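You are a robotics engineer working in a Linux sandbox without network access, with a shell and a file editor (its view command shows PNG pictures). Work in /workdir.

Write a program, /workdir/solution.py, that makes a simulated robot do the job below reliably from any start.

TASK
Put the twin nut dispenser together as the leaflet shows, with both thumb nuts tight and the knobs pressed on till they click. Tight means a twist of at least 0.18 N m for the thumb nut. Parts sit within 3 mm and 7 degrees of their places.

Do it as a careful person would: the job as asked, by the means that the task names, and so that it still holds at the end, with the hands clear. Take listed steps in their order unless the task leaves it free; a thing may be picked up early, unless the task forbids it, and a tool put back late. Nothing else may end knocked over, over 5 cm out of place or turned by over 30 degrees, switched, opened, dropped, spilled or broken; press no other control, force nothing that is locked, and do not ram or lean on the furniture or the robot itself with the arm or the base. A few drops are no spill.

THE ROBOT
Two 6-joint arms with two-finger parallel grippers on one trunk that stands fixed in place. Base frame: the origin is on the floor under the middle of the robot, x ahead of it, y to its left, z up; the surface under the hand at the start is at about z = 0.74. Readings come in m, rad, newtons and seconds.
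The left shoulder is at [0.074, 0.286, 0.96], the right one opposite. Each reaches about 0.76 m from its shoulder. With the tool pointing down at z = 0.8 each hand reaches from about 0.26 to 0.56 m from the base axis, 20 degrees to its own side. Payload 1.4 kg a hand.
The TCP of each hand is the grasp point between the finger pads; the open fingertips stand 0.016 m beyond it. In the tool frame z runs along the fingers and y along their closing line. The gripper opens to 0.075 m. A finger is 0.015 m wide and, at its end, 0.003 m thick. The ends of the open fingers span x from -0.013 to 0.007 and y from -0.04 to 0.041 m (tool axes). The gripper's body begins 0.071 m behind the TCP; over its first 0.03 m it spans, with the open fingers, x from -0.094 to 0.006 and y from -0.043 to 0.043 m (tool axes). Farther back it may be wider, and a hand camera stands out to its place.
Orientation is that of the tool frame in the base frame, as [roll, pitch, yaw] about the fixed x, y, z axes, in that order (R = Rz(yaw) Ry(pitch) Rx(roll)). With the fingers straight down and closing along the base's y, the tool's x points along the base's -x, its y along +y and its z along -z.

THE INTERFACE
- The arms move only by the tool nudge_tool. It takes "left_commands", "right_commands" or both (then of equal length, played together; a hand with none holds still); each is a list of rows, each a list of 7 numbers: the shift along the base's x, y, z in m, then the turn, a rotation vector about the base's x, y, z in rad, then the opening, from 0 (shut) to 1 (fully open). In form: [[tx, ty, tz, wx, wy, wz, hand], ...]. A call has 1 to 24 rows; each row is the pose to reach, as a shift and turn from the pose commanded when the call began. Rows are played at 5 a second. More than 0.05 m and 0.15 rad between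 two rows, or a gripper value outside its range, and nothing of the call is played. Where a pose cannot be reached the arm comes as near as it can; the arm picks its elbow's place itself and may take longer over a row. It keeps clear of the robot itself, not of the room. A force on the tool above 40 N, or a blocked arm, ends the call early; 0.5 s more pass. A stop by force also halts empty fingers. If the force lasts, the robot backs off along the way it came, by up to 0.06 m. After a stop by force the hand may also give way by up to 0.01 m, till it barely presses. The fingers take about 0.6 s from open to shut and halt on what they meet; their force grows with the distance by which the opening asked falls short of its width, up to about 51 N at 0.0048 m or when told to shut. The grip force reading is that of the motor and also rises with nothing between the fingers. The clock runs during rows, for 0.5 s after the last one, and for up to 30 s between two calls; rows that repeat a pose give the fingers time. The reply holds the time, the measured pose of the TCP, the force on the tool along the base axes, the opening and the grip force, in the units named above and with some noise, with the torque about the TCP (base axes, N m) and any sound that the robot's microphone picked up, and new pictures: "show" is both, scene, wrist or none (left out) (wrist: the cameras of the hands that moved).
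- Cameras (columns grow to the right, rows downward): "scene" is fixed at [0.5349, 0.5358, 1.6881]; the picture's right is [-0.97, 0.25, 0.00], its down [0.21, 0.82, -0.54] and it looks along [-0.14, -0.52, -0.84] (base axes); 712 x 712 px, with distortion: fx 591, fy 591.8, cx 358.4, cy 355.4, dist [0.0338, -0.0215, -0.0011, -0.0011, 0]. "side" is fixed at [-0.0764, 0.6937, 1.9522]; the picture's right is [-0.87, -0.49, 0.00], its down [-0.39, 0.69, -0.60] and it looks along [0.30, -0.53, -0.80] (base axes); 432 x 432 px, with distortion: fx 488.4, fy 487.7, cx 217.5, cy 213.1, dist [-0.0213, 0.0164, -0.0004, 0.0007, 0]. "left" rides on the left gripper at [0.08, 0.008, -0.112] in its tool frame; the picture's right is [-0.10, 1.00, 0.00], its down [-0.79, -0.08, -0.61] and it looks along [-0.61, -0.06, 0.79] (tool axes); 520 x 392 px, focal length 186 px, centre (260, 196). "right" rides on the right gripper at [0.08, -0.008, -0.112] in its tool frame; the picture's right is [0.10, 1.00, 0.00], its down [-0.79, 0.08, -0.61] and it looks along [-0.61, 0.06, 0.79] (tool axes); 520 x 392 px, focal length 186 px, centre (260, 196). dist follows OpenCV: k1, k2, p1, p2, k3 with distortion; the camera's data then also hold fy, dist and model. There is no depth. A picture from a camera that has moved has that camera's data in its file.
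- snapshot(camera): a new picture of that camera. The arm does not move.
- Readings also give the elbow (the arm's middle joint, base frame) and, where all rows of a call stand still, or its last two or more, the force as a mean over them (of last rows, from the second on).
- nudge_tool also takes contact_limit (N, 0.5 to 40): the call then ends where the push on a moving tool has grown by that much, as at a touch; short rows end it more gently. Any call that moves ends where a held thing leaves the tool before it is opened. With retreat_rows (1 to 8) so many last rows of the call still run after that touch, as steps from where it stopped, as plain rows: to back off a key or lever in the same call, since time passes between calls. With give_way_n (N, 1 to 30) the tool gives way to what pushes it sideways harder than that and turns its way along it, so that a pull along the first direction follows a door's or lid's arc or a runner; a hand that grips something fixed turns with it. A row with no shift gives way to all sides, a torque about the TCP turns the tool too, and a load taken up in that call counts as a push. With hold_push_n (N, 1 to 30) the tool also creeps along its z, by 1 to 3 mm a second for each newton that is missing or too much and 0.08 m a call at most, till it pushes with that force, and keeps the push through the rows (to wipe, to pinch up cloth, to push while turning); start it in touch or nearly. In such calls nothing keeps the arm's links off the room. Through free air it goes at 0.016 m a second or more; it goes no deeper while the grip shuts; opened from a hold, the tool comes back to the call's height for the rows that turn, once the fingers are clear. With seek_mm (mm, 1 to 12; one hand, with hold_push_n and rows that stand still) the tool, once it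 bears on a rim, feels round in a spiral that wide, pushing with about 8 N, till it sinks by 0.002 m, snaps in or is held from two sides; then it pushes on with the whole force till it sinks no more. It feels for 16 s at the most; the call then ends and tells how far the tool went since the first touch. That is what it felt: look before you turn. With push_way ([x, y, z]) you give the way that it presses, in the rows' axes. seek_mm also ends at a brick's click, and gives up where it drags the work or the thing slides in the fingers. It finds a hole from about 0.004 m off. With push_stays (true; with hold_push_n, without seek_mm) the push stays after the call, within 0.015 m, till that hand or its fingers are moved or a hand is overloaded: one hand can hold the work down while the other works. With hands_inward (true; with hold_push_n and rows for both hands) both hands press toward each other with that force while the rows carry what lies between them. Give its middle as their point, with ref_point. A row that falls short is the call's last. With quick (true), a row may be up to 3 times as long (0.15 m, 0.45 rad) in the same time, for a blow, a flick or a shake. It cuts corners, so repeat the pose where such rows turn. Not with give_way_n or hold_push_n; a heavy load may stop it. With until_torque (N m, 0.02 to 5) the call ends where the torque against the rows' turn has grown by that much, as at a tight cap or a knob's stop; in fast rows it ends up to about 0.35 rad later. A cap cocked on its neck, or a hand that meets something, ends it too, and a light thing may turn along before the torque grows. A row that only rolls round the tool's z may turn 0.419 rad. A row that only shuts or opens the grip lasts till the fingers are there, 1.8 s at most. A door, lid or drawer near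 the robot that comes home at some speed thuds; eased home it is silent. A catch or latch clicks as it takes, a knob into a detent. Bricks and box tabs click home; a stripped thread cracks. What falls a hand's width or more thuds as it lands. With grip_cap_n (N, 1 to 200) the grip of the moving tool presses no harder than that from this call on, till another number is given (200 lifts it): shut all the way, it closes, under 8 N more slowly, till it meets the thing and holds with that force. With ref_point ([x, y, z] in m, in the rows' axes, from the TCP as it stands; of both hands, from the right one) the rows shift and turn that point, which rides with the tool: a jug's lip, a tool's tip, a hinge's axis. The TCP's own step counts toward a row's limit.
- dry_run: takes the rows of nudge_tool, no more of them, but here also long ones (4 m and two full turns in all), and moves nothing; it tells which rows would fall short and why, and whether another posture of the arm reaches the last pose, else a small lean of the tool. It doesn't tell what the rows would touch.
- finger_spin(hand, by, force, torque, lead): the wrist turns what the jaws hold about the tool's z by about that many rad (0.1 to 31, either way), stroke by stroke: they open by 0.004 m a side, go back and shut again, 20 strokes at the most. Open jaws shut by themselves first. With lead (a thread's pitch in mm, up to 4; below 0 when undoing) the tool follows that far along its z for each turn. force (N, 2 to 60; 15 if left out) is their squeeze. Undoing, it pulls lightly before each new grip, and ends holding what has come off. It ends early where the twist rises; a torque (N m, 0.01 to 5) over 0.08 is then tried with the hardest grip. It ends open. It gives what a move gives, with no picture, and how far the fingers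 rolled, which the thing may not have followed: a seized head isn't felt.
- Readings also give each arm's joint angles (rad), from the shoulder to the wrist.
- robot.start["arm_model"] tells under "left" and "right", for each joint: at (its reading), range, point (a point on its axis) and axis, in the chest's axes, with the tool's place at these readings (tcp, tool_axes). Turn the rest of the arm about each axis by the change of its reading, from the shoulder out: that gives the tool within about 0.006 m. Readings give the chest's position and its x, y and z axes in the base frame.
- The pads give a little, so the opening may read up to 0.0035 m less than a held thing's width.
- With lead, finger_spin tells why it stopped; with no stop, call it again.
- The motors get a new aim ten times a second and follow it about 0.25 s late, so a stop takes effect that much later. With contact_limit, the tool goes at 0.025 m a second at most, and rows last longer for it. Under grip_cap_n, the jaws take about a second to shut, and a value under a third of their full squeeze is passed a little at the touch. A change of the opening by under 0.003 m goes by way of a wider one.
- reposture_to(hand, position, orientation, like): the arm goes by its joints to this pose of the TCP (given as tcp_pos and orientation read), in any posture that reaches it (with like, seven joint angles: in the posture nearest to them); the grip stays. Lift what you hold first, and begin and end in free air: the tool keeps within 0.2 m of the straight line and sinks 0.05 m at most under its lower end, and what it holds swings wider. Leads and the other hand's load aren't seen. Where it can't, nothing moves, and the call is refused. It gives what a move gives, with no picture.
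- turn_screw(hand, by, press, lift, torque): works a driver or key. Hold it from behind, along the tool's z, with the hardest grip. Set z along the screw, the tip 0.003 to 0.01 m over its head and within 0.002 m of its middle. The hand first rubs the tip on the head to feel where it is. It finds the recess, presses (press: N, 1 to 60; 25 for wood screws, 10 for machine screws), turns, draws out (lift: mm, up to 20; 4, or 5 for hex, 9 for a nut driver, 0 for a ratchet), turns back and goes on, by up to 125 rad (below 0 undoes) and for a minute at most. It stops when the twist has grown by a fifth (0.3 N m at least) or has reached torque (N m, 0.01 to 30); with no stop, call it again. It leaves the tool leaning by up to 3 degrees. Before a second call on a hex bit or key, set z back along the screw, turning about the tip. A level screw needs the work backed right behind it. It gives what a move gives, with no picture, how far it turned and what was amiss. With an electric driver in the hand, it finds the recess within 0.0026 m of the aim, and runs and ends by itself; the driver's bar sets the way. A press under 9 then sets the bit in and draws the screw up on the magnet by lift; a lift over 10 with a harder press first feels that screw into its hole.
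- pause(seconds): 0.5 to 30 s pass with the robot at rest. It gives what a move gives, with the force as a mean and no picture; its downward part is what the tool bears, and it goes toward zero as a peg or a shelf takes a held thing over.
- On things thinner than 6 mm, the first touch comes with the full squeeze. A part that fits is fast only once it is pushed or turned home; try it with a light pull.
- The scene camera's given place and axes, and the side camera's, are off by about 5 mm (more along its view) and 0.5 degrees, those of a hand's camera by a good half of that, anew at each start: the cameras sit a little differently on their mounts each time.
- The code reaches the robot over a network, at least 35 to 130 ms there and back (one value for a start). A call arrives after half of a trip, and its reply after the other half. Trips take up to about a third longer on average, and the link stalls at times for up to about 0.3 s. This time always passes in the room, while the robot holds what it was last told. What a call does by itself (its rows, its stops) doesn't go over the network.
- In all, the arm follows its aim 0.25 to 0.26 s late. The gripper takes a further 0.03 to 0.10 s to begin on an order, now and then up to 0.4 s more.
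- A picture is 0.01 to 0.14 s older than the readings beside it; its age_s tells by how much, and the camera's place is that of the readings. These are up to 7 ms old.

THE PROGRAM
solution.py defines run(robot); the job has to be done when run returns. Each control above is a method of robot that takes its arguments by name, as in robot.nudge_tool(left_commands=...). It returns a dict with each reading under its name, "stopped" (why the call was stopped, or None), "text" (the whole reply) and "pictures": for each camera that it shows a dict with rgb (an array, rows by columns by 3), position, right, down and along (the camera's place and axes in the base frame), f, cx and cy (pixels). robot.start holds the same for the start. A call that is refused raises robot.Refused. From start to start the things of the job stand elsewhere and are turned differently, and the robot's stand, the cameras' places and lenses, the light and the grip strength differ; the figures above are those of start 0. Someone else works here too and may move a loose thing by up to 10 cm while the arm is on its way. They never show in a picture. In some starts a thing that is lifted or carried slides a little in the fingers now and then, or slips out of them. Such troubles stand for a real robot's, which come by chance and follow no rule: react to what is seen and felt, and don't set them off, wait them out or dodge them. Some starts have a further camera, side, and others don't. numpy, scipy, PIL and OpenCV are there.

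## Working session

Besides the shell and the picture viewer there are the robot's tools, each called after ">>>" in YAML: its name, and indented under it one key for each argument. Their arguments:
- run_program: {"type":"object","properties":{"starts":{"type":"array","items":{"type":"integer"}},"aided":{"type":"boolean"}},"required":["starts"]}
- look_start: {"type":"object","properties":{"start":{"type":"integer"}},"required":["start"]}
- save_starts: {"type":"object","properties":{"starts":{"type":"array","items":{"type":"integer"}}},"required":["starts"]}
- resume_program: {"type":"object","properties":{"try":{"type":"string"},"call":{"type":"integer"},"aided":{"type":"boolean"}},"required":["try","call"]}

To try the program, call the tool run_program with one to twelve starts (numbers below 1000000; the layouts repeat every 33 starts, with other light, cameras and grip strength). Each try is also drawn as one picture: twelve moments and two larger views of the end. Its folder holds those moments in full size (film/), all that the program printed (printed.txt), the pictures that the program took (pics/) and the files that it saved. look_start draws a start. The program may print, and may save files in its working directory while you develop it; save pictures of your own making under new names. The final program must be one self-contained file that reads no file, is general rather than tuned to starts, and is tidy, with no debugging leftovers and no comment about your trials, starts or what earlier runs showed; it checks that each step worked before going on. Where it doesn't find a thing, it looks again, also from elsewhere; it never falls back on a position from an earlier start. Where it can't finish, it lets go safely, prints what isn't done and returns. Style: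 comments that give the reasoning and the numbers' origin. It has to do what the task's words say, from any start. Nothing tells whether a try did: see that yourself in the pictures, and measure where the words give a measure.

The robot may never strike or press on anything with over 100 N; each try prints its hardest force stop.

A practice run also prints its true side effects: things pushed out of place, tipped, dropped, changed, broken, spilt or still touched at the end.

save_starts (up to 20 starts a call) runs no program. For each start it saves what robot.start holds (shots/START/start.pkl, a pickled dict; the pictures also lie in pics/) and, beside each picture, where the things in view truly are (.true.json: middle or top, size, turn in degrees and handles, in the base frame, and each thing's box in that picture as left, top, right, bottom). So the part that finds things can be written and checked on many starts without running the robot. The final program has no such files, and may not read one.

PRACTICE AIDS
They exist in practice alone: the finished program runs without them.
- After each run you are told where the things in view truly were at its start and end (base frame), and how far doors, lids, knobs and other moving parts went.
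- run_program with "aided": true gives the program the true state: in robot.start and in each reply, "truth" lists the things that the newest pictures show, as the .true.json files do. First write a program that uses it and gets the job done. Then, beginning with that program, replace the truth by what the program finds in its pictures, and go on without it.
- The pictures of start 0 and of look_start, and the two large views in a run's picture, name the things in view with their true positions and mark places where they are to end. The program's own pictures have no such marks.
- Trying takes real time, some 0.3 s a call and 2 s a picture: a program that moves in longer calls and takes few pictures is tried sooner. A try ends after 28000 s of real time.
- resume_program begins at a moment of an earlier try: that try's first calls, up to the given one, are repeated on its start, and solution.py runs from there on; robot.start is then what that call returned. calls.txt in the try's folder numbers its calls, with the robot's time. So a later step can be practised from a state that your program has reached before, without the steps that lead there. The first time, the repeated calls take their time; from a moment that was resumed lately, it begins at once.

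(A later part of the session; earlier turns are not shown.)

```bash
cd /workdir; ls; ls dev src; wc -l src/*.py dev/*.py; cat src/10_geom.py src/20_parts.py
```

```text
dev
pics
runs
shots
solution.py
src
start0
v
dev:
__pycache__
an.py
armerr.py
armfit.py
ba.py
base.py
c5.pkl
col.pkl
colplot.py
colstat.py
core.py
eng.py
ex.py
fingerfit.py
fit1.py
harness.py
kin.py
kp.py
lag.py
lag2.py
lag3.py
looks.py
models0.py
mont.py
old_geom.py
old_vision.py
par1.json
plot.py
refit.pkl
refit.py
show.py
t_est.py
t_plan.py
t_plat.py
truth.py
view.py
z.py

src:
10_geom.py
20_parts.py
25_arm.py
30_vision.py
40_world.py
50_plan.py
60_motion.py
70_hands.py
   176 src/10_geom.py
    87 src/20_parts.py
   237 src/25_arm.py
   340 src/30_vision.py
    66 src/40_world.py
   178 src/50_plan.py
   145 src/60_motion.py
   124 src/70_hands.py
    23 dev/an.py
    18 dev/armerr.py
    29 dev/armfit.py
    72 dev/ba.py
    88 dev/base.py
    16 dev/colplot.py
    37 dev/colstat.py
    26 dev/core.py
    29 dev/eng.py
    70 dev/ex.py
    52 dev/fingerfit.py
    23 dev/fit1.py
    47 dev/harness.py
    34 dev/kin.py
    10 dev/kp.py
    17 dev/lag.py
     4 dev/lag2.py
    11 dev/lag3.py
    27 dev/looks.py
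    61 dev/models0.py
    16 dev/mont.py
   176 dev/old_geom.py
   212 dev/old_vision.py
    12 dev/plot.py
   117 dev/refit.py
     8 dev/show.py
    14 dev/t_est.py
    29 dev/t_plan.py
    11 dev/t_plat.py
    20 dev/truth.py
    16 dev/view.py
    14 dev/z.py
  2692 total
import cv2
import numpy as np
from scipy.spatial.transform import Rotation

MM = 0.001
DEG = np.pi / 180
EX, EY, EZ = np.eye(3)


# ------------------------------------------------------------------ rigid motions

def rot(vector):
    return cv2.Rodrigues(np.asarray(vector, float).reshape(3, 1))[0]


def rotvec(matrix):
    return Rotation.from_matrix(matrix).as_rotvec()


def frame(p=(0, 0, 0), R=None):
    T = np.eye(4)
    T[:3, 3] = p
    if R is not None:
        T[:3, :3] = R
    return T


def turned(vector):
    return frame(R=rot(vector))


def at(x, y, z):
    return frame(np.array([x, y, z]) * MM)


def planar(x, y, z, yaw):
    return frame((x, y, z), rot(yaw * EZ))


def inverse(T):
    return frame(-T[:3, :3].T @ T[:3, 3], T[:3, :3].T)


def apply(T, points):
    """The points moved by T, which may be a stack of poses."""
    points = np.asarray(points, float)
    shift = T[..., :3, 3] if points.ndim == 1 else T[..., None, :3, 3]
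    return points @ np.swapaxes(T[..., :3, :3], -1, -2) + shift


def hinge(axis, angle, place=(0, 0, 0)):
    """Poses at a place, turned about axis 0, 1 or 2 by each of the angles."""
    i, j = (axis + 1) % 3, (axis + 2) % 3
    T = np.tile(frame(place), np.shape(angle) + (1, 1))
    T[..., i, i] = T[..., j, j] = np.cos(angle)
    T[..., j, i] = np.sin(angle)
    T[..., i, j] = -T[..., j, i]
    return T


def adjoint(T):
    """Takes a small step (shift, turn) in T's own axes to the same motion about the outer origin."""
    A = np.kron(np.eye(2), T[:3, :3])
    A[:3, 3:] = np.cross(T[:3, 3], T[:3, :3].T).T
    return A


def stepped(step):
    return frame(step[:3], rot(step[3:]))


def step_of(T):
    return np.r_[T[:3, 3], rotvec(T[:3, :3])]


def shifted(T, shift):
    return frame(shift) @ T


def nudged(T, step):
    """T shifted by step[:3] and turned about its own origin by step[3:], both in the outer axes."""
    return frame(T[:3, 3] + step[:3], rot(step[3:]) @ T[:3, :3])


def difference(A, B):
    """The step that nudges B onto A."""
    return np.r_[A[:3, 3] - B[:3, 3], rotvec(A[:3, :3] @ B[:3, :3].T)]


def yaw_of(T):
    return np.arctan2(T[1, 0], T[0, 0])


def wrap(angle, period=2 * np.pi):
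    return (angle + period / 2) % period - period / 2


def norm(v):
    return float(np.linalg.norm(v))


def ramp(x, zero, one):
    return np.clip((x - zero) / (one - zero), 0, 1)


def spread(shift, turn):
    """Six standard deviations from millimetres and degrees, each one number or three."""
    return np.r_[np.broadcast_to(shift, 3) * MM, np.broadcast_to(turn, 3) * DEG]


# ------------------------------------------------------------------ meshes (given in mm)

def circle(r, z, x=0, y=0, n=24):
    a = (np.arange(n) / n - 1 / 8) * 2 * np.pi
    return np.c_[x + r * np.cos(a), y + r * np.sin(a), np.full(n, z)]


def rectangle(w, d, z, x=0, y=0, n=4):
    corners = np.array([[1, -1], [1, 1], [-1, 1], [-1, -1], [1, -1]]) * [w / 2, d / 2] + [x, y]
    t = np.arange(n) * 4 / n
    return np.c_[np.interp(t, range(5), corners[:, 0]), np.interp(t, range(5), corners[:, 1]), np.full(n, z)]


def loft(stuff, *rings, tube=False):
    """A solid skinned over rings that run up its outside (and, for a tube, down its inside)."""
    n, m = len(rings[0]), len(rings)
    faces = []
    for k in range(m if tube else m - 1):
        a, b = k * n, (k + 1) % m * n
        for i in range(n):
            j = (i + 1) % n
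            faces += [(a + i, a + j, b + j), (a + i, b + j, b + i)]
    if not tube:
        top = (m - 1) * n
        for i in range(1, n - 1):
            faces += [(0, i + 1, i), (top, top + i, top + i + 1)]
    return np.vstack(rings), np.array(faces), stuff


def block(stuff, x0, x1, y0, y1, z0, z1):
    return loft(stuff, *[rectangle(x1 - x0, y1 - y0, z, (x0 + x1) / 2, (y0 + y1) / 2) for z in (z0, z1)])


def lathe(stuff, profile, x=0, n=24, tube=False):
    return loft(stuff, *[circle(r, z, x, n=n) for r, z in profile], tube=tube)


def stack(stuff, profile, x=0, y=0, tube=False):
    return loft(stuff, *[rectangle(w, d, z, x, y) for w, d, z in profile], tube=tube)


def placed(solid, T):
    return apply(T, solid[0]), solid[1], solid[2]


class Mesh:
    """A union of solids, with the edges that can show in a picture."""

    def __init__(self, *solids):
        starts = np.cumsum([0] + [len(s[0]) for s in solids])
        self.points = np.vstack([s[0] for s in solids]) * MM
        self.faces = np.vstack([s[1] + k for s, k in zip(solids, starts)])
        self.stuff = np.concatenate([np.full(len(s[1]), s[2]) for s in solids])
        a, b, c = self.points[self.faces].transpose(1, 0, 2)
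        self.normals = np.cross(b - a, c - a)
        self.normals /= np.linalg.norm(self.normals, axis=1, keepdims=True) + 1e-18
        sides = {}
        for f, (i, j, k) in enumerate(self.faces.tolist()):
            for pair in (i, j), (j, k), (k, i):
                sides.setdefault((min(pair), max(pair)), []).append(f)
        edges = np.array([(*pair, *fs) for pair, fs in sides.items() if len(fs) == 2])
        bend = np.einsum("ij,ij->i", self.normals[edges[:, 2]], self.normals[edges[:, 3]])
        self.edges = edges[bend < 0.9995]
        # Gentler bends are facets of a round surface: they show only as its outline.
        self.sharp = bend[bend < 0.9995] < np.cos(24 * DEG)
        self.low, self.high = self.points.min(0), self.points.max(0)


# ------------------------------------------------------------------ the kit
# Sizes are in mm, measured by fitting these models to pictures of the kit. Each part's axes are those that it
# has in the finished dispenser, seen from the front: x to the right, y to the back, z up from its underside.

TABLE = 0.74
# VAGUE hides what is behind it but has no edges that could be trusted.
NOTHING, VAGUE, BLACK, ORANGE, METAL, WHITE, BLUE, RED, GREEN, CLEAR, WOOD, YELLOW = range(12)
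ALONG_X = frame(R=np.array([EZ, EX, EY]))
ALONG_Y = turned(-90 * DEG * EX)
STUD, STATION = 118, 48
DECK, POST_TOP, PLATE_TOP, STUD_TOP = 16, 88, 98, 110


def stand_solids():
    yield stack(BLACK, [(270, 113, 4), (270, 113, DECK - 1.5), (267, 110, DECK)], 0, -11.5)
    for s in -1, 1:
        yield stack(ORANGE, [(22, 72, DECK), (22, 52, POST_TOP)], s * STUD)
        yield lathe(METAL, [(3, POST_TOP), (3, STUD_TOP - 1), (2, STUD_TOP)], s * STUD, n=16)
        yield lathe(BLACK, [(27.5, DECK), (27.5, 23), (23.7, 23), (23.7, DECK)], s * STATION, tube=True)
        yield stack(BLACK, [(60, 11, DECK), (60, 11, 26), (57, 6.6, 26), (57, 6.6, DECK)], s * STATION, -57, True)


def plate_solids():
    for s in -1, 1:
        yield loft(METAL, *[rectangle(85, 54, z, s * 42.5) for z in (0, 10)],
                   *[rectangle(33.6, 33.6, z, s * STATION) for z in (10, 0)], tube=True)
        yield loft(METAL, *[rectangle(46, 54, z, s * 108, n=16) for z in (0, 10)],
                   *[circle(3.8, z, s * STUD, n=16) for z in (10, 0)], tube=True)


def housing_solids():
    yield stack(BLACK, [(30, 30, 0), (30, 30, 23), (58, 48, 23), (58, 48, 36)])
    yield block(VAGUE, -25, 25, -20, 20, 36, 37)
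    wall = [(-29, 61), (-27.6, 63), (-7.8, 63), (-4.5, 57), (-4.49, 45.6)]
    wall += [(-x, z) for x, z in wall[::-1]]
    for s in -1, 1:
        yield placed(loft(BLACK, *[rectangle(4, z - 36, x, s * 22, (z + 36) / 2) for x, z in wall]), ALONG_X)
        yield loft(BLACK, rectangle(4, 40, 36, s * 27), rectangle(4, 40, 61, s * 27), rectangle(2.6, 40, 63, s * 26.3))


def wheel_solids():
    """The wheel's origin is on its shaft, in the middle of the vanes."""
    solids = [lathe(WHITE, [(4, -45), (4, -18.5)], n=16), lathe(WHITE, [(4, 18.5), (4, 27)], n=16)]
    solids += [placed(block(BLUE, -20, 20, -1, 1, -18.5, 18.5), turned(k * 60 * DEG * EZ)) for k in range(3)]
    return [placed(solid, ALONG_Y) for solid in solids]


def lid_solids(colour):
    return [stack(colour, [(76, 46, 0), (76, 46, 8), (88, 57, 8), (88, 57, 11.5), (34, 12, 11.5), (34, 12, 27)])]


class Kind:
    """A part's shape, and the boxes (x0, x1, y0, y1, z0, z1) that the robot keeps clear of.

    period is the turn about z after which it looks the same (0: it is round); rest is the height of its origin
    where it lies on the table."""

    def __init__(self, name, solids, boxes=None, period=360, rest=0):
        self.name, self.mesh, self.period, self.rest = name, Mesh(*solids), period * DEG, rest * MM
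        self.boxes = np.array(boxes).reshape(-1, 3, 2) * MM if boxes else np.c_[self.mesh.low, self.mesh.high][None]
        self.middle = (self.mesh.low + self.mesh.high) / 2
        self.radius = norm(self.mesh.high - self.mesh.low) / 2


STAND = Kind("stand", stand_solids(), [
    (-135, 135, -68, 45, 0, 16), (-78, 78, -63, 28, 16, 26), (107, 129, -36, 36, 16, 52), (-129, -107, -36, 36, 16, 52),
    (107, 129, -31, 31, 52, 88), (-129, -107, -31, 31, 52, 88), (115, 121, -3, 3, 88, 110), (-121, -115, -3, 3, 88, 110)])
PLATE = Kind("bridge plate", plate_solids(), period=180)
CUP = Kind("cup", [lathe(WHITE, [(22, 0), (27.1, 42), (25, 42), (20, 4)], n=32)], period=0)
NUT = Kind("thumb nut", [lathe(BLACK, [(10.5, 0), (12.7, 2.5), (12.7, 13.5), (10.5, 16), (3, 16), (3, 0)], tube=True)],
           period=0)
HOUSING = Kind("housing", housing_solids(), [
    (-15, 15, -15, 15, 0, 23), (-29, 29, -24, 24, 23, 40), (-29, -25, -24, 24, 40, 63), (25, 29, -24, 24, 40, 63),
    (-29, 29, -24, -20, 40, 63), (-29, 29, 20, 24, 40, 63)], 180)
WHEEL = Kind("paddle wheel", wheel_solids(), [(-20, 20, -19, 19, -18, 18), (-4, 4, -45, 27, -4, 4)], rest=17.8)
KNOB = Kind("knob", [lathe(ORANGE, [(12.8, 0), (14.7, 2), (14.7, 16), (12.8, 18)])], period=0)
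HOPPER = Kind("hopper", [stack(CLEAR, [(65, 55.3, 0), (65, 55.3, 7.5), (85.6, 55.3, 38.6), (85.6, 55.3, 108),
                                       (80.6, 50.3, 108)])],
              [(-33, 33, -28, 28, 0, 10), (-38, 38, -28, 28, 10, 24), (-43, 43, -28, 28, 24, 108)], 180)
LID_BOXES = [(-38, 38, -23, 23, 0, 8), (-44, 44, -28.5, 28.5, 8, 12), (-17, 17, -6, 6, 12, 27)]
RED_LID = Kind("red lid", lid_solids(RED), LID_BOXES, 180)
GREEN_LID = Kind("green lid", lid_solids(GREEN), LID_BOXES, 180)
RED_TICKET = Kind("red ticket", [block(RED, -27, 27, -2, 2, 0, 42)], rest=8)
GREEN_TICKET = Kind("green ticket", [block(GREEN, -27, 27, -2, 2, 0, 42)], rest=8)
RACK = Kind("ticket rack", [block(WOOD, -80, 80, -18, -3.5, 0, 18), block(WOOD, -80, 80, 3.5, 18, 0, 18)], period=180)
```

```bash
cd /workdir; cat src/25_arm.py src/30_vision.py
```

```text
# ------------------------------------------------------------------ what is known, and how well

class Node:
    """Something with a pose that the pictures can correct. Its errors fill one slot of the shared covariance."""

    slot = slice(0, 0)

    def motion(self):
        """How the node moves (about the base's origin) with each of the estimated errors."""
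        J = self.parent.motion() if self.parent else np.zeros((6, Belief.SIZE))
        J[:, self.slot] += adjoint(self.pose())[:, :self.slot.stop - self.slot.start]
        return J

    def __init__(self, local, parent=None):
        self.local, self.parent = local, parent

    def pose(self):
        return self.parent.pose() @ self.local if self.parent else self.local

    def correct(self, step):
        self.local = self.local @ stepped(step)

    def root(self):
        return self.parent.root() if self.parent else self


class Body(Node):
    def __init__(self, kind, local, parent=None):
        super().__init__(local, parent)
        self.kind = kind

    def middle(self):
        return apply(self.pose(), self.kind.middle)

    def shape(self):
        return self.kind.mesh, self.pose()


class Belief:
    """One Kalman filter over the arms' errors, the cameras' mounts and the parts' poses."""

    SIZE = 200

    def __init__(self):
        self.P = np.zeros((self.SIZE, self.SIZE))
        self.nodes = []

    def add(self, node, sd):
        taken = {n.slot.start: n.slot.stop for n in self.nodes}
        start = 0
        while start in taken:
            start = taken[start]
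        node.slot = slice(start, start + len(sd))
        self.nodes.append(node)
        self.forget(node, sd)
        return node

    def forget(self, node, sd):
        self.P[node.slot], self.P[:, node.slot] = 0, 0
        self.loosen(node, sd)

    def loosen(self, node, sd):
        self.P[node.slot, node.slot] += np.diag(np.square(sd))

    def correct(self, change):
        for node in self.nodes:
            node.correct(change[node.slot])

    def attach(self, body, parent):
        """From now on the body moves with this parent (None: the table)."""
        pose = body.pose()
        F = np.eye(self.SIZE)
        F[body.slot] = adjoint(inverse(pose)) @ (body.motion() - (parent.motion() if parent else 0))
        self.P = F @ self.P @ F.T
        body.parent, body.local = parent, inverse(parent.pose()) @ pose if parent else pose

    def impose(self, body, step, sd):
        """Takes in that the body lies this step (own axes) from its estimate; sd is infinite where that is unknown."""
        H = np.zeros((self.SIZE, self.SIZE))
        H[body.slot, body.slot] = np.diag(1 / np.square(sd))
        self.P = self.narrowed(H)
        self.correct(self.P[:, body.slot] @ (step / np.square(sd)))

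    def narrowed(self, information):
        P = np.linalg.solve(np.eye(self.SIZE) + self.P @ information, self.P)
        return (P + P.T) / 2


# ------------------------------------------------------------------ the arms
# Lengths and joint ranges are those of robot.start["arm_model"]; the left arm mirrors the right.

LIMITS = np.array([[-2.583, 3.019], [-1.536, 2.059], [0.035, 3.054], [-1.536, 1.536], [0.035, 3.107], [-2.059, 2.059]])
UPPER, FORE, CRANK, WRIST = 0.264, 0.245, 0.06, 0.074
DOWN = turned(np.pi * EY)
FLANGE = at(-44, 0, -166.3) @ DOWN
OPEN = 0.075
# How far each joint's command has to lead (rad) before friction lets the joint follow.
BAND = np.array([7, 20, 12, 12, 10, 8]) * 1e-3
# A finger as the hand's camera shows it, in mm: z, x of its far edge, y of its inner and outer face.
FIN = [(-66, -85, 3.5, 26.5), (-50, -63, 3, 24), (-25, -42, 2, 14.3), (-12, -29, 1, 7.7), (-4, -21, 0.3, 6.2),
       (6, -13, 0.1, 4.1), (14.4, -4, 0, 2.5)]
FINGERS = [Kind("finger", [loft(BLACK, *[rectangle(6.2 - x, y1 - y0, z, (6.2 + x) / 2, s * (y0 + y1) / 2)
                                         for z, x, y0, y1 in FIN]),
                           block(VAGUE, -96, 9, *sorted((0, s * 32)), -82, -62)]) for s in (1, -1)]
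# Boxes round the upper arm, forearm, wrist and hand, to tell what they hide in a picture.
HIDING = {1: Mesh(block(VAGUE, -50, 50, -55, 55, -50, 310)), 2: Mesh(block(VAGUE, -50, 290, -48, 48, -20, 110)),
          3: Mesh(block(VAGUE, -50, 105, -50, 50, -115, 45)),
          5: Mesh(block(VAGUE, -96, 10, -48, 48, -108, -66), block(VAGUE, -84, -4, -40, 40, -175, -100))}
CAMERA_CASE = Mesh(block(VAGUE, 0, 102, -26, 26, -145, -92))
# Balls (x, y, z, radius) that fill the same links and one finger, to keep them clear of the room.
BALLS = {
    1: [(0, 0, z, 50) for z in (0, 90, 180, 264)],
    2: [(x, 0, 60, 42) for x in (60, 120, 180, 245)],
    3: [(0, 0, -50, 42), (62, 0, -74, 42)],
    5: [(x, y, -87, 17) for x in (-10, -44, -78) for y in (-28, 0, 28)]
    + [(-44, 0, -122, 36), (-44, 0, -160, 36), (84, 0, -117, 22), (50, 0, -125, 12), (20, 0, -130, 12)]}
FIN_BALLS = np.array([(x, (y0 + y1) / 2, z, (y1 - y0) / 2) for z, far, y0, y1 in [*FIN, (-38, -53, 2.5, 19)]
                      for x in np.linspace(far + (y1 - y0) / 2, 6.2 - (y1 - y0) / 2, 3)]) * MM


def links(side, q):
    """Frames of the six links for joint angles q (or a stack of them); the last is the tool's."""
    q = np.moveaxis(q, -1, 0)
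    frames = [hinge(2, side * q[0], (0.06, -0.3 * side, 0.96))]
    for joint in (hinge(1, q[1], (0.02, 0, 0)), hinge(1, q[2] - np.pi / 2, (0, 0, UPPER)),
                  hinge(1, q[3] - np.pi / 2, (FORE, 0, CRANK)), hinge(0, side * (np.pi / 2 - q[4]), (0, 0, -WRIST)),
                  hinge(2, -side * q[5]) @ FLANGE):
        frames.append(frames[-1] @ joint)
    return frames


def angles(side, T):
    """Joint angles for tool poses T, and the length that the arm has to spare (below 0: out of reach)."""
    T = T @ inverse(FLANGE)
    x, y, z = np.moveaxis(T[..., :3, 3] - (0.06, -0.3 * side, 0.96), -1, 0)
    azimuth = np.arctan2(y, x)
    T = hinge(2, -azimuth) @ T
    pitch, lean = np.arctan2(T[..., 0, 2], T[..., 2, 2]), -np.arcsin(np.clip(T[..., 1, 2], -1, 1))
    T = hinge(0, -lean) @ hinge(1, -pitch) @ T
    out, up = np.hypot(x, y) + WRIST * np.sin(pitch) - 0.02, z + WRIST * np.cos(pitch)
    far, fore = np.hypot(out, up), np.hypot(FORE, CRANK)
    shoulder = np.arctan2(out, up) - np.arccos(np.clip((UPPER ** 2 + far ** 2 - fore ** 2) / (2 * UPPER * far), -1, 1))
    elbow = np.arccos(np.clip((far ** 2 - UPPER ** 2 - fore ** 2) / (2 * UPPER * fore), -1, 1)) + np.arctan2(CRANK, FORE)
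    q = [side * azimuth, shoulder, elbow, wrap(pitch - shoulder - elbow + np.pi), np.pi / 2 - side * lean,
         -side * np.arctan2(T[..., 1, 0], T[..., 0, 0])]
    return np.stack(q, -1), UPPER + fore - far


def levers(q):
    """How strongly the arm's weight bends the shoulder, elbow and wrist."""
    fore = q[..., 1] + q[..., 2] - np.pi / 2
    hand = -0.12 * np.sin(fore + q[..., 3] - np.pi / 2)
    reach = FORE * np.cos(fore) + CRANK * np.sin(fore)
    zero = np.zeros_like(hand)
    return np.stack([zero, UPPER * np.sin(q[..., 1]) + 0.6 * reach + 0.3 * hand, reach + 0.6 * hand, hand, zero, zero], -1)


class Arm(Node):
    """Where an arm truly is for its readings: its foot, its joints' zeros and their bending are estimated,
    and a last small error at the tool (the wobble) that fades as the arm moves on."""

    PRIOR = np.r_[spread(10, 0.8), np.array([2, 2, 2, 3.5, 2.5, 2.5]) * DEG, [0.06] * 3, np.zeros(6)]
    WOBBLE = spread(0.9, 0.3)

    def __init__(self, name, reply):
        self.name, self.side = name, 1 if name == "right" else -1
        self.parent = self.held = self.camera = None
        self.foot = np.array([0.06, -0.3 * self.side, 0.96])
        self.errors = np.zeros(21)
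        self.read(reply)
        self.command, self.opening = self.q.copy(), min(self.width, OPEN)
        # How far each joint hangs off its command and how far friction makes it trail, with their covariance.
        self.sag, self.band = np.zeros(6), BAND.copy()
        self.doubt = [np.eye(2) * (0.2 * band) ** 2 for band in BAND]

    def read(self, reply):
        self.told = frame(reply[self.name + "_tcp_pos"],
                          Rotation.from_euler("xyz", reply[self.name + "_orientation"]).as_matrix())
        # The tool's pose is given with more digits than the joints' angles are.
        self.q = angles(self.side, self.told)[0]
        self.width = reply[self.name + "_width"]

    def correct(self, step):
        self.errors = self.errors + step

    def base(self):
        return shifted(stepped(self.errors[:6]), self.foot) @ frame(-self.foot)

    def bent(self, q):
        return self.errors[6:12] + levers(q) * np.r_[0, self.errors[12:15], 0, 0]

    def frames(self, q):
        base = self.base()
        frames = [base @ link for link in links(self.side, q + self.bent(q))]
        return frames[:5] + [frames[5] @ stepped(self.errors[15:])]

    def tool(self, q):
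        return self.frames(q)[5]

    def pose(self):
        return self.tool(self.q)

    def solve(self, T):
        """The readings at which the tool truly is at T, and the reach to spare."""
        true, spare = angles(self.side, inverse(self.base()) @ T @ inverse(stepped(self.errors[15:])))
        return true - self.bent(true - self.bent(true)), spare

    def screws(self, q):
        """The motion about the base's origin for a turn of each joint."""
        frames = self.frames(q)
        frames[5] = frames[5] @ inverse(FLANGE)
        signs = self.side, 1, 1, 1, -self.side, -self.side
        return np.array([s * adjoint(T)[:, 3 + axis] for T, axis, s in zip(frames, (2, 1, 1, 1, 0, 2), signs)]).T

    def motion(self):
        screws = self.screws(self.q)
        J = np.zeros((6, Belief.SIZE))
        J[:, self.slot] = np.c_[adjoint(frame(self.foot)), screws, (screws * levers(self.q))[:, 1:4], adjoint(self.pose())]
        return J

    def fingers(self):
        return [Body(kind, frame(s * self.width / 2 * EY), self) for kind, s in zip(FINGERS, (1, -1))]

    def shapes(self, own_camera):
        frames = self.frames(self.q)
        return ([(mesh, frames[k]) for k, mesh in HIDING.items()] + [finger.shape() for finger in self.fingers()]
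                + [(CAMERA_CASE, frames[5])] * (not own_camera))

    def balls(self, q, width):
        """Centres and radii of the balls that fill the arm; the fingers' come last."""
        frames = self.frames(q)
        groups = [(frames[k], np.array(balls) * MM) for k, balls in BALLS.items()]
        groups += [(frames[5], (FIN_BALLS + (0, width / 2, 0, 0)) * (1, s, 1, 1)) for s in (1, -1)]
        return (np.concatenate([apply(T, balls[:, :3]) for T, balls in groups], -2),
                np.concatenate([balls[:, 3] for _, balls in groups]))


# ------------------------------------------------------------------ pictures

class View:
    """One picture, freed of lens distortion, with the camera's pose T (x right, y down, z along)."""

    def __init__(self, picture):
        rgb = np.ascontiguousarray(picture["rgb"])
        self.f, self.c = float(picture["f"]), np.array([picture["cx"], picture["cy"]], float) - 0.5
        if "dist" in picture:
            K = np.array([[self.f, 0, self.c[0]], [0, self.f, self.c[1]], [0, 0, 1]])
            given = K.copy()
            given[1, 1] = picture["fy"]
            maps = cv2.initUndistortRectifyMap(given, np.array(picture["dist"], float), None, K,
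                                               rgb.shape[1::-1], cv2.CV_32FC1)
            rgb = cv2.remap(rgb, *maps, cv2.INTER_CUBIC, borderMode=cv2.BORDER_REPLICATE)
        self.rgb = rgb
        self.size = np.array(rgb.shape[1::-1])
        u, _, vt = np.linalg.svd(np.array([picture["right"], picture["down"], picture["along"]]).T)
        self.T = frame(picture["position"], u @ vt)
        # The power lifts the weak edges of the black parts.
        self.tone = cv2.GaussianBlur(255 * (rgb.astype(np.float32) / 255) ** 0.8, (0, 0), 0.6)
        self.blockers, self.looks, self.distances, self.near = [], {}, None, {}

    def pixels(self, local):
        return local[..., :2] / np.maximum(local[..., 2:], 1e-4) * self.f + self.c

    def project(self, points):
        return self.pixels(apply(inverse(self.T), points))

    def rays(self, pixels):
        return np.c_[(pixels - self.c) / self.f, np.ones(len(pixels))]

    def at_height(self, pixels, z):
        way = self.rays(np.atleast_2d(pixels)) @ self.T[:3, :3].T
        return self.T[:3, 3] + way * ((z - self.T[2, 3]) / np.minimum(way[:, 2], -1e-3))[:, None]

    def inside(self, pixels, margin=2):
        return np.all((pixels > margin) & (pixels < self.size - 1 - margin), axis=-1)

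    def wood_colour(self):
        """The table's colour in this picture, or None if too little of it shows."""
        grid = np.mgrid[0:self.size[0]:4, 0:self.size[1]:4].reshape(2, -1).T
        x, y, _ = self.at_height(grid, TABLE).T
        colours = self.rgb[grid[:, 1], grid[:, 0]].astype(float)
        r, g, b = colours.T
        wood = (x > 0.25) & (x < 0.7) & (abs(y) < 0.8) & (r > 1.16 * b) & (r > 0.97 * g) & (r < 1.25 * g) & (b > 55)
        return np.median(colours[wood], 0) if wood.sum() > 500 else None

    def classify(self, wood):
        """How much each pixel looks like each material. Measuring against the table's colour takes out
        the light and the camera's cast; grey things then lie at a = -0.12, b = 0.22."""
        colour = cv2.GaussianBlur(self.rgb.astype(np.float32), (0, 0), 0.7) + 8
        r, g, b = np.log(colour / (wood + 8).astype(np.float32)).transpose(2, 0, 1)
        a, b, light = r - g, b - g, (r + g + b) / 3
        looks = {RED: ramp(a, 0.15, 0.4) * ramp(b + 0.3 * a, -0.1, 0.1),
                 ORANGE: ramp(a, 0.12, 0.3) * ramp(b + 0.3 * a, 0, -0.2),
                 GREEN: ramp(a, -0.2, -0.45) * ramp(b, 0.2, 0.05), BLUE: ramp(a, -0.2, -0.35) * ramp(b, 0.32, 0.48),
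                 YELLOW: ramp(abs(a + 0.03), 0.25, 0.12) * ramp(b, -0.2, -0.45)}
        plain = 1 - np.minimum(sum(looks.values()), 1)
        grey = ramp(b - a, 0.08, 0.22)
        looks[BLACK] = plain * ramp(light + 0.35 * (1 - grey), -0.4, -0.8)
        looks[WHITE] = looks[METAL] = looks[CLEAR] = plain * grey * ramp(light, -1.1, -0.7)
        looks[WOOD] = plain * (1 - grey) * ramp(light, -1.4, -1.0)
        self.looks = looks

    def nearness(self, sigma):
        """For eight directions, how near each pixel is to an edge that runs that way,
        less what the clutter around it would give by chance."""
        if self.distances is None:
            smooth = cv2.GaussianBlur(self.tone, (0, 0), 0.6)
            grey = smooth.mean(2, keepdims=True)
            channels = np.concatenate([grey, 1.4 * (smooth - grey)], axis=2)
            gx, gy = (cv2.Sobel(channels, cv2.CV_32F, *order) for order in ((1, 0), (0, 1)))
            xx, yy, xy = (np.einsum("ijk,ijk->ij", u, v) for u, v in ((gx, gx), (gy, gy), (gx, gy)))
            angle, size = 0.5 * np.arctan2(2 * xy, xx - yy), np.sqrt(xx + yy)
            edges = cv2.Canny((size * np.cos(angle)).astype(np.int16), (size * np.sin(angle)).astype(np.int16),
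                              30, 50, L2gradient=True) > 0
            self.distances = []
            for k in range(8):
                free = np.ones(edges.shape, np.uint8)
                free[edges] = abs(wrap(angle[edges] - k * np.pi / 8, np.pi)) > 0.3
                self.distances.append(np.minimum(cv2.distanceTransform(free, cv2.DIST_L2, 3) * 8, 255).astype(np.uint8))
        if sigma not in self.near:
            table = np.exp(-0.5 * (np.arange(256) / 8 / sigma) ** 2).astype(np.float32)
            maps = [cv2.LUT(d, table) for d in self.distances]
            self.near[sigma] = np.array([m - 0.7 * cv2.blur(m, (31, 31)) for m in maps])
        return self.near[sigma]


def read(image, pixels):
    """Bilinear lookup at pixels of shape (rows, columns, 2)."""
    return cv2.remap(image, pixels.astype(np.float32), None, cv2.INTER_LINEAR, borderMode=cv2.BORDER_REPLICATE)


def cast(view, shapes, pixels):
    """Depth, normal and material of the nearest opaque surface behind each pixel, and which shape it is."""
    rays = view.rays(pixels).astype(np.float32)
    near = np.zeros(len(rays), np.float32)
    normals, stuff, owner = np.zeros((len(rays), 3)), np.full(len(rays), NOTHING), np.full(len(rays), -1)
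    to_camera = inverse(view.T)
    for index, (mesh, T) in enumerate(shapes):
        T = to_camera @ T
        points = apply(T, mesh.points)
        chosen = np.arange(len(rays))
        if points[:, 2].min() > 0.005:
            spots = view.pixels(points)
            chosen = np.flatnonzero(np.all((pixels >= spots.min(0)) & (pixels <= spots.max(0)), axis=1))
        if not len(chosen) or points[:, 2].max() < 0.005:
            continue
        a, b, c = points[mesh.faces].transpose(1, 0, 2)
        spans = np.cross(b, c), np.cross(c, a), np.cross(a, b)
        volume = np.einsum("ij,ij->i", a, spans[0])
        front = np.flatnonzero((volume < -1e-15) & (mesh.stuff != CLEAR))
        if not len(front):
            continue
        # A ray's weights on a triangle's corners are all positive where it hits; they sum to 1 / depth.
        w = [rays[chosen] @ (span[front] / volume[front, None]).T.astype(np.float32) for span in spans]
        nearness = (w[0] + w[1] + w[2]) * (np.minimum(np.minimum(w[0], w[1]), w[2]) > -1e-4)
        face = nearness.argmax(1)
        nearness = nearness[np.arange(len(face)), face]
        nearer = nearness > near[chosen]
        chosen, face = chosen[nearer], front[face[nearer]]
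        near[chosen], owner[chosen] = nearness[nearer], index
        normals[chosen], stuff[chosen] = mesh.normals[face] @ T[:3, :3].T, mesh.stuff[face]
    return 1 / np.maximum(near, 0.01), normals, stuff, owner


class Outline:
    """Points along the edges of one shape that a view should show, past the other shapes."""

    def __init__(self, view, mesh, pose, others=(), spacing=2.5):
        T = inverse(view.T) @ pose
        points = apply(T, mesh.points)
        a, b = points[mesh.edges[:, 0]], points[mesh.edges[:, 1]]
        facing = np.einsum("ikj,ij->ik", mesh.normals[mesh.edges[:, 2:]] @ T[:3, :3].T, a) < 0
        clear = mesh.stuff[mesh.edges[:, 2]] == CLEAR
        shown = (facing[:, 0] != facing[:, 1]) | (mesh.sharp & (facing[:, 0] | clear))
        shown = np.flatnonzero(shown & (np.minimum(a[:, 2], b[:, 2]) > 0.004))
        length = np.minimum(np.linalg.norm(view.pixels(a[shown]) - view.pixels(b[shown]), axis=1), 600)
        count = np.maximum(np.round(length / spacing), length > 0.8).astype(int)
        edge = np.repeat(shown, count)
        t = (np.arange(len(edge)) - np.repeat(np.cumsum(count) - count, count) + 0.5) / np.repeat(count, count)
        t = t * a[edge, 2] / (t * a[edge, 2] + (1 - t) * b[edge, 2])
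        start, end = mesh.points[mesh.edges[edge, 0]], mesh.points[mesh.edges[edge, 1]]
        self.own = start + t[:, None] * (end - start)
        self.way = (end - start) / np.linalg.norm(end - start, axis=1, keepdims=True)
        self.length, self.clear = np.repeat(length / np.maximum(count, 1), count), clear[edge]
        self.update(view, pose)
        self.keep(view.inside(self.pixel))
        # Look just beside each point: the edge shows if nothing is in front and its two sides differ.
        beside = np.vstack([self.pixel - 0.4 * self.normal, self.pixel + 0.4 * self.normal])
        depth, normal, stuff, owner = cast(view, [(mesh, pose), *others, *view.blockers], beside)
        depth, normal, owner = depth.reshape(2, -1), normal.reshape(2, -1, 3), owner.reshape(2, -1)
        self.sides = stuff.reshape(2, -1).T
        z = self.local[:, 2]
        slack = 0.3 * MM + 2.0 * z / view.f
        free = (depth.min(0) > z - 2.5 * slack) & (depth.max(0) > z - slack) & np.all(self.sides != VAGUE, axis=1)
        hit = view.rays(beside).reshape(2, -1, 3) * depth[..., None]
        differ = (((normal[0] * normal[1]).sum(1) < 0.93) | (abs(((hit[0] - hit[1]) * normal[0]).sum(1)) > MM)
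                  | (self.sides[:, 0] != self.sides[:, 1]) | self.clear)
        # On the shape's rim: +1 where the normal points out of it, -1 where it points in.
        self.outward = (owner[0] == 0).astype(float) - (owner[1] == 0)
        self.plain = (self.sides[:, 0] != self.sides[:, 1]) | self.clear
        self.keep(free & differ)

    def keep(self, chosen):
        for name, value in vars(self).items():
            setattr(self, name, value[chosen])

    def update(self, view, pose):
        self.world = apply(pose, self.own)
        self.local = apply(inverse(view.T), self.world)
        self.pixel = view.pixels(self.local)
        way = self.way @ pose[:3, :3].T @ view.T[:3, :3]
        tangent = way[:, :2] * self.local[:, 2:] - self.local[:, :2] * way[:, 2:]
        self.normal = tangent[:, ::-1] * [-1, 1] / (np.linalg.norm(tangent, axis=1, keepdims=True) + 1e-12)

    def gradient(self, view, pivot):
        """How far each point moves along its normal, in pixels, for a rigid step about the pivot."""
        x, z = self.local[:, :2], self.local[:, 2:]
        G = np.c_[self.normal, -(self.normal * x).sum(1, keepdims=True) / z] * view.f / z @ view.T[:3, :3].T
        return np.c_[G, np.cross(self.world - pivot, G)]

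    def match(self, view, sigma):
        """How far along its normal each point's edge is in the picture, and the belief in that."""
        reach = np.ceil(2.5 * sigma)
        s = np.arange(-reach - 2, reach + 2.01, 0.5)
        line = self.pixel[:, None] + s[:, None] * self.normal[:, None]
        along = (self.normal[:, ::-1] * [-1, 1])[:, None]
        colour = sum(read(view.tone, line + k * along) for k in (-1, 0, 1)) / 3
        step = colour[:, 4:-2] - colour[:, 2:-4]
        grey = step.mean(2, keepdims=True)
        strength = np.sqrt(grey[..., 0] ** 2 + 2 * ((step - grey) ** 2).sum(2))
        left, mid, right = strength[:, :-2], strength[:, 1:-1], strength[:, 2:]
        place = s[4:-4] + 0.25 * np.clip((right - left) / np.maximum(2 * mid - left - right, 1e-6), -1, 1)
        quality = (mid > left) * (mid >= right) * mid ** 2 / (mid ** 2 + 7.0 ** 2) * (1 + np.minimum(mid, 60) / 60) / 2
        # The colours beside a step should be those of the model, and black is darker than what lies beside it.
        for stuff in set(self.sides.ravel()) - {NOTHING}:
            look = read(view.looks[stuff], line)
            for side, beside in enumerate((look[:, 1:-7], look[:, 7:-1])):
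                quality *= np.where(self.sides[:, side, None] == stuff, 0.3 + 0.7 * ramp(beside, 0, 0.6), 1)
        lighter = np.diff((self.sides != BLACK).astype(int), axis=1)
        quality *= np.where(lighter * grey[:, 1:-1, 0] < -0.3 * mid, 0.1, 1)
        weight = quality * np.exp(-0.5 * (place / sigma) ** 2)
        total = weight.sum(1)
        return (weight * place).sum(1) / (total + 1e-9), total / (total + 0.08)

    def rate(self, view, steps, pivot, sigma):
        """How well the points sit on the picture's edges after each rigid step about the pivot."""
        pick = slice(None, None, 1 + len(self.length) // 120)
        to_camera = view.T[:3, :3].T
        turns = (to_camera @ Rotation.from_rotvec(steps[:, 3:]).as_matrix()).astype(np.float32)
        local = (self.world[pick] - pivot).astype(np.float32) @ turns.transpose(0, 2, 1)
        local += ((pivot + steps[:, :3] - view.T[:3, 3]) @ to_camera.T)[:, None]
        pixel = np.clip(np.rint(view.pixels(local)), 0, view.size - 1).astype(int)
        direction = np.rint(np.arctan2(self.normal[pick, 1], self.normal[pick, 0]) / (np.pi / 8)).astype(int) % 8
        weight = (self.length * np.where(self.clear, 0.5, np.where(self.plain, 1, 0.4)))[pick] * pick.step
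        return view.nearness(sigma)[direction, pixel[..., 1], pixel[..., 0]] @ weight


def anneal(score, covariance, sigmas, count=360):
    """Particle search, coarse to fine, for the step that scores best among those that the covariance allows."""
    values, vectors = np.linalg.eigh(covariance)
    root = vectors * np.sqrt(np.maximum(values, 0))
    random = np.random.default_rng(0)
    z = random.standard_normal((3 * count, len(root)))
    z[0] = 0
    stride = 0.5
    for sigma in np.repeat(sigmas, 2):
        value = score(z @ root.T, sigma) - 1.5 * (z ** 2).sum(1)
        best = z[np.argsort(-value)[:count // 12]]
        z = np.repeat(best, 12, axis=0)
        z = np.vstack([best, z + stride * random.standard_normal(z.shape) * random.random((len(z), 1))])
        stride *= 0.75
    return best[0] @ root.T


class Fit:
    """Brings the belief into line with one picture. Afterwards, support[body] is the share of
    the body's outline that the picture shows, for those bodies of which enough should be in view."""

    GOOD = 0.5

    def __init__(self, belief, view, camera, bodies, others):
        self.belief, self.view, self.camera = belief, view, camera
        self.bodies, self.everything = bodies, [*bodies, *others]
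        self.change, self.P, self.support = np.zeros(Belief.SIZE), belief.P, {}
        self.trace()
        self.search()
        self.refine((2, 1.4))
        self.trace()
        self.judge()
        for body in [b for b in self.outlines if self.support[b] < self.GOOD]:
            del self.outlines[body]
        self.refine((1.2, 1))
        belief.P = self.P

    def trace(self):
        self.view.T = self.camera.pose()
        shapes = {body: body.shape() for body in self.everything}
        self.outlines = {}
        for body in self.bodies:
            outline = Outline(self.view, *shapes[body], [shape for b, shape in shapes.items() if b is not body])
            if outline.length[outline.plain].sum() > 25:
                self.outlines[body] = outline

    def relative(self, body, pivot):
        """The body's motion against the camera, about the pivot."""
        return adjoint(frame(-pivot)) @ (body.motion() - self.camera.motion())

    def blur(self, body, P):
        """The doubt about where the body's outline is in the picture, in pixels."""
        G = self.outlines[body].gradient(self.view, np.zeros(3)) @ self.relative(body, np.zeros(3))
        return np.sqrt(((G @ P) * G).sum(1).mean())

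    def search(self):
        """Where the doubt is too wide for the edges to be followed, searches: first for the camera
        (with all that it does not carry), then for each body that is still in doubt."""
        view, found = self.view, {}
        apart = [b for b in self.outlines if b.root() is not self.camera.root()]
        if apart and min(self.blur(b, self.P) for b in apart) > 1.5:
            pivot = view.T[:3, 3]
            spreads = [J @ self.P @ J.T for J in (self.relative(b, pivot) for b in apart)]
            step = anneal(lambda s, sigma: sum(self.outlines[b].rate(view, s, pivot, sigma) for b in apart),
                          min(spreads, key=np.trace), (6, 4, 2.5))
            for body in apart:
                shift = self.outlines[body].gradient(view, pivot) @ step
                found[body] = self.evidence(body, shift, np.ones(len(shift)), 3.0)
            self.solve(found.values())
            self.trace()
        for body in sorted(self.outlines, key=lambda b: -self.outlines[b].length.sum()):
            blur = self.blur(body, self.P)
            if blur > 1.5:
                outline, pivot = self.outlines[body], body.middle()
                J = self.relative(body, pivot)
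                step = anneal(lambda s, sigma: outline.rate(view, s, pivot, sigma), J @ self.P @ J.T,
                              (6, 4, 2.5, 1.5) if blur > 4 else (2.5, 1.5), 180)
                shift = outline.gradient(view, pivot) @ step
                found[body] = self.evidence(body, shift, np.ones(len(shift)), 1.5)
                self.solve(found.values())

    def evidence(self, body, shift, weight, slack):
        """What shifts of the body's outline say about the errors, as an information matrix and vector.

        Neighbouring points err together, so a floor is set under the doubt: slack pixels for the
        whole outline, and as much for its swelling, which blur and sharpening bring about."""
        outline, pivot = self.outlines[body], body.middle()
        G = np.c_[outline.gradient(self.view, pivot), outline.outward]
        weight = weight * outline.length / 2
        H, g = G.T @ (G * weight[:, None]), G.T @ (weight * shift)
        H[6, 6] += 1 / (1.5 * slack) ** 2
        H, g = H[:6, :6] - np.outer(H[:6, 6], H[6, :6]) / H[6, 6], g[:6] - H[:6, 6] * g[6] / H[6, 6]
        pixel = slack * norm(pivot - self.view.T[:3, 3]) / self.view.f + 0.1 * MM
        floor = np.repeat([pixel, pixel / body.kind.radius], 3) ** 2
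        damp = np.linalg.inv(np.eye(6) + H * floor)
        J = self.relative(body, pivot)
        information = J.T @ damp @ H @ J
        return information, J.T @ damp @ g + information @ self.change

    def solve(self, evidence):
        self.P = self.belief.narrowed(sum((H for H, _ in evidence), np.zeros_like(self.P)))
        change = self.P @ sum((g for _, g in evidence), np.zeros(Belief.SIZE))
        self.belief.correct(change - self.change)
        self.change = change
        self.view.T = self.camera.pose()
        for body, outline in self.outlines.items():
            outline.update(self.view, body.pose())

    def refine(self, sigmas):
        for sigma in sigmas:
            self.solve([self.evidence(body, *outline.match(self.view, sigma), 0.2)
                        for body, outline in self.outlines.items()])

    def judge(self):
        for body, outline in self.outlines.items():
            shift, belief = outline.match(self.view, 1.0)
            self.support[body] = np.average(ramp(belief, 0.2, 0.7) * (abs(shift) < 1.2),
                                            weights=outline.length * outline.plain)
```

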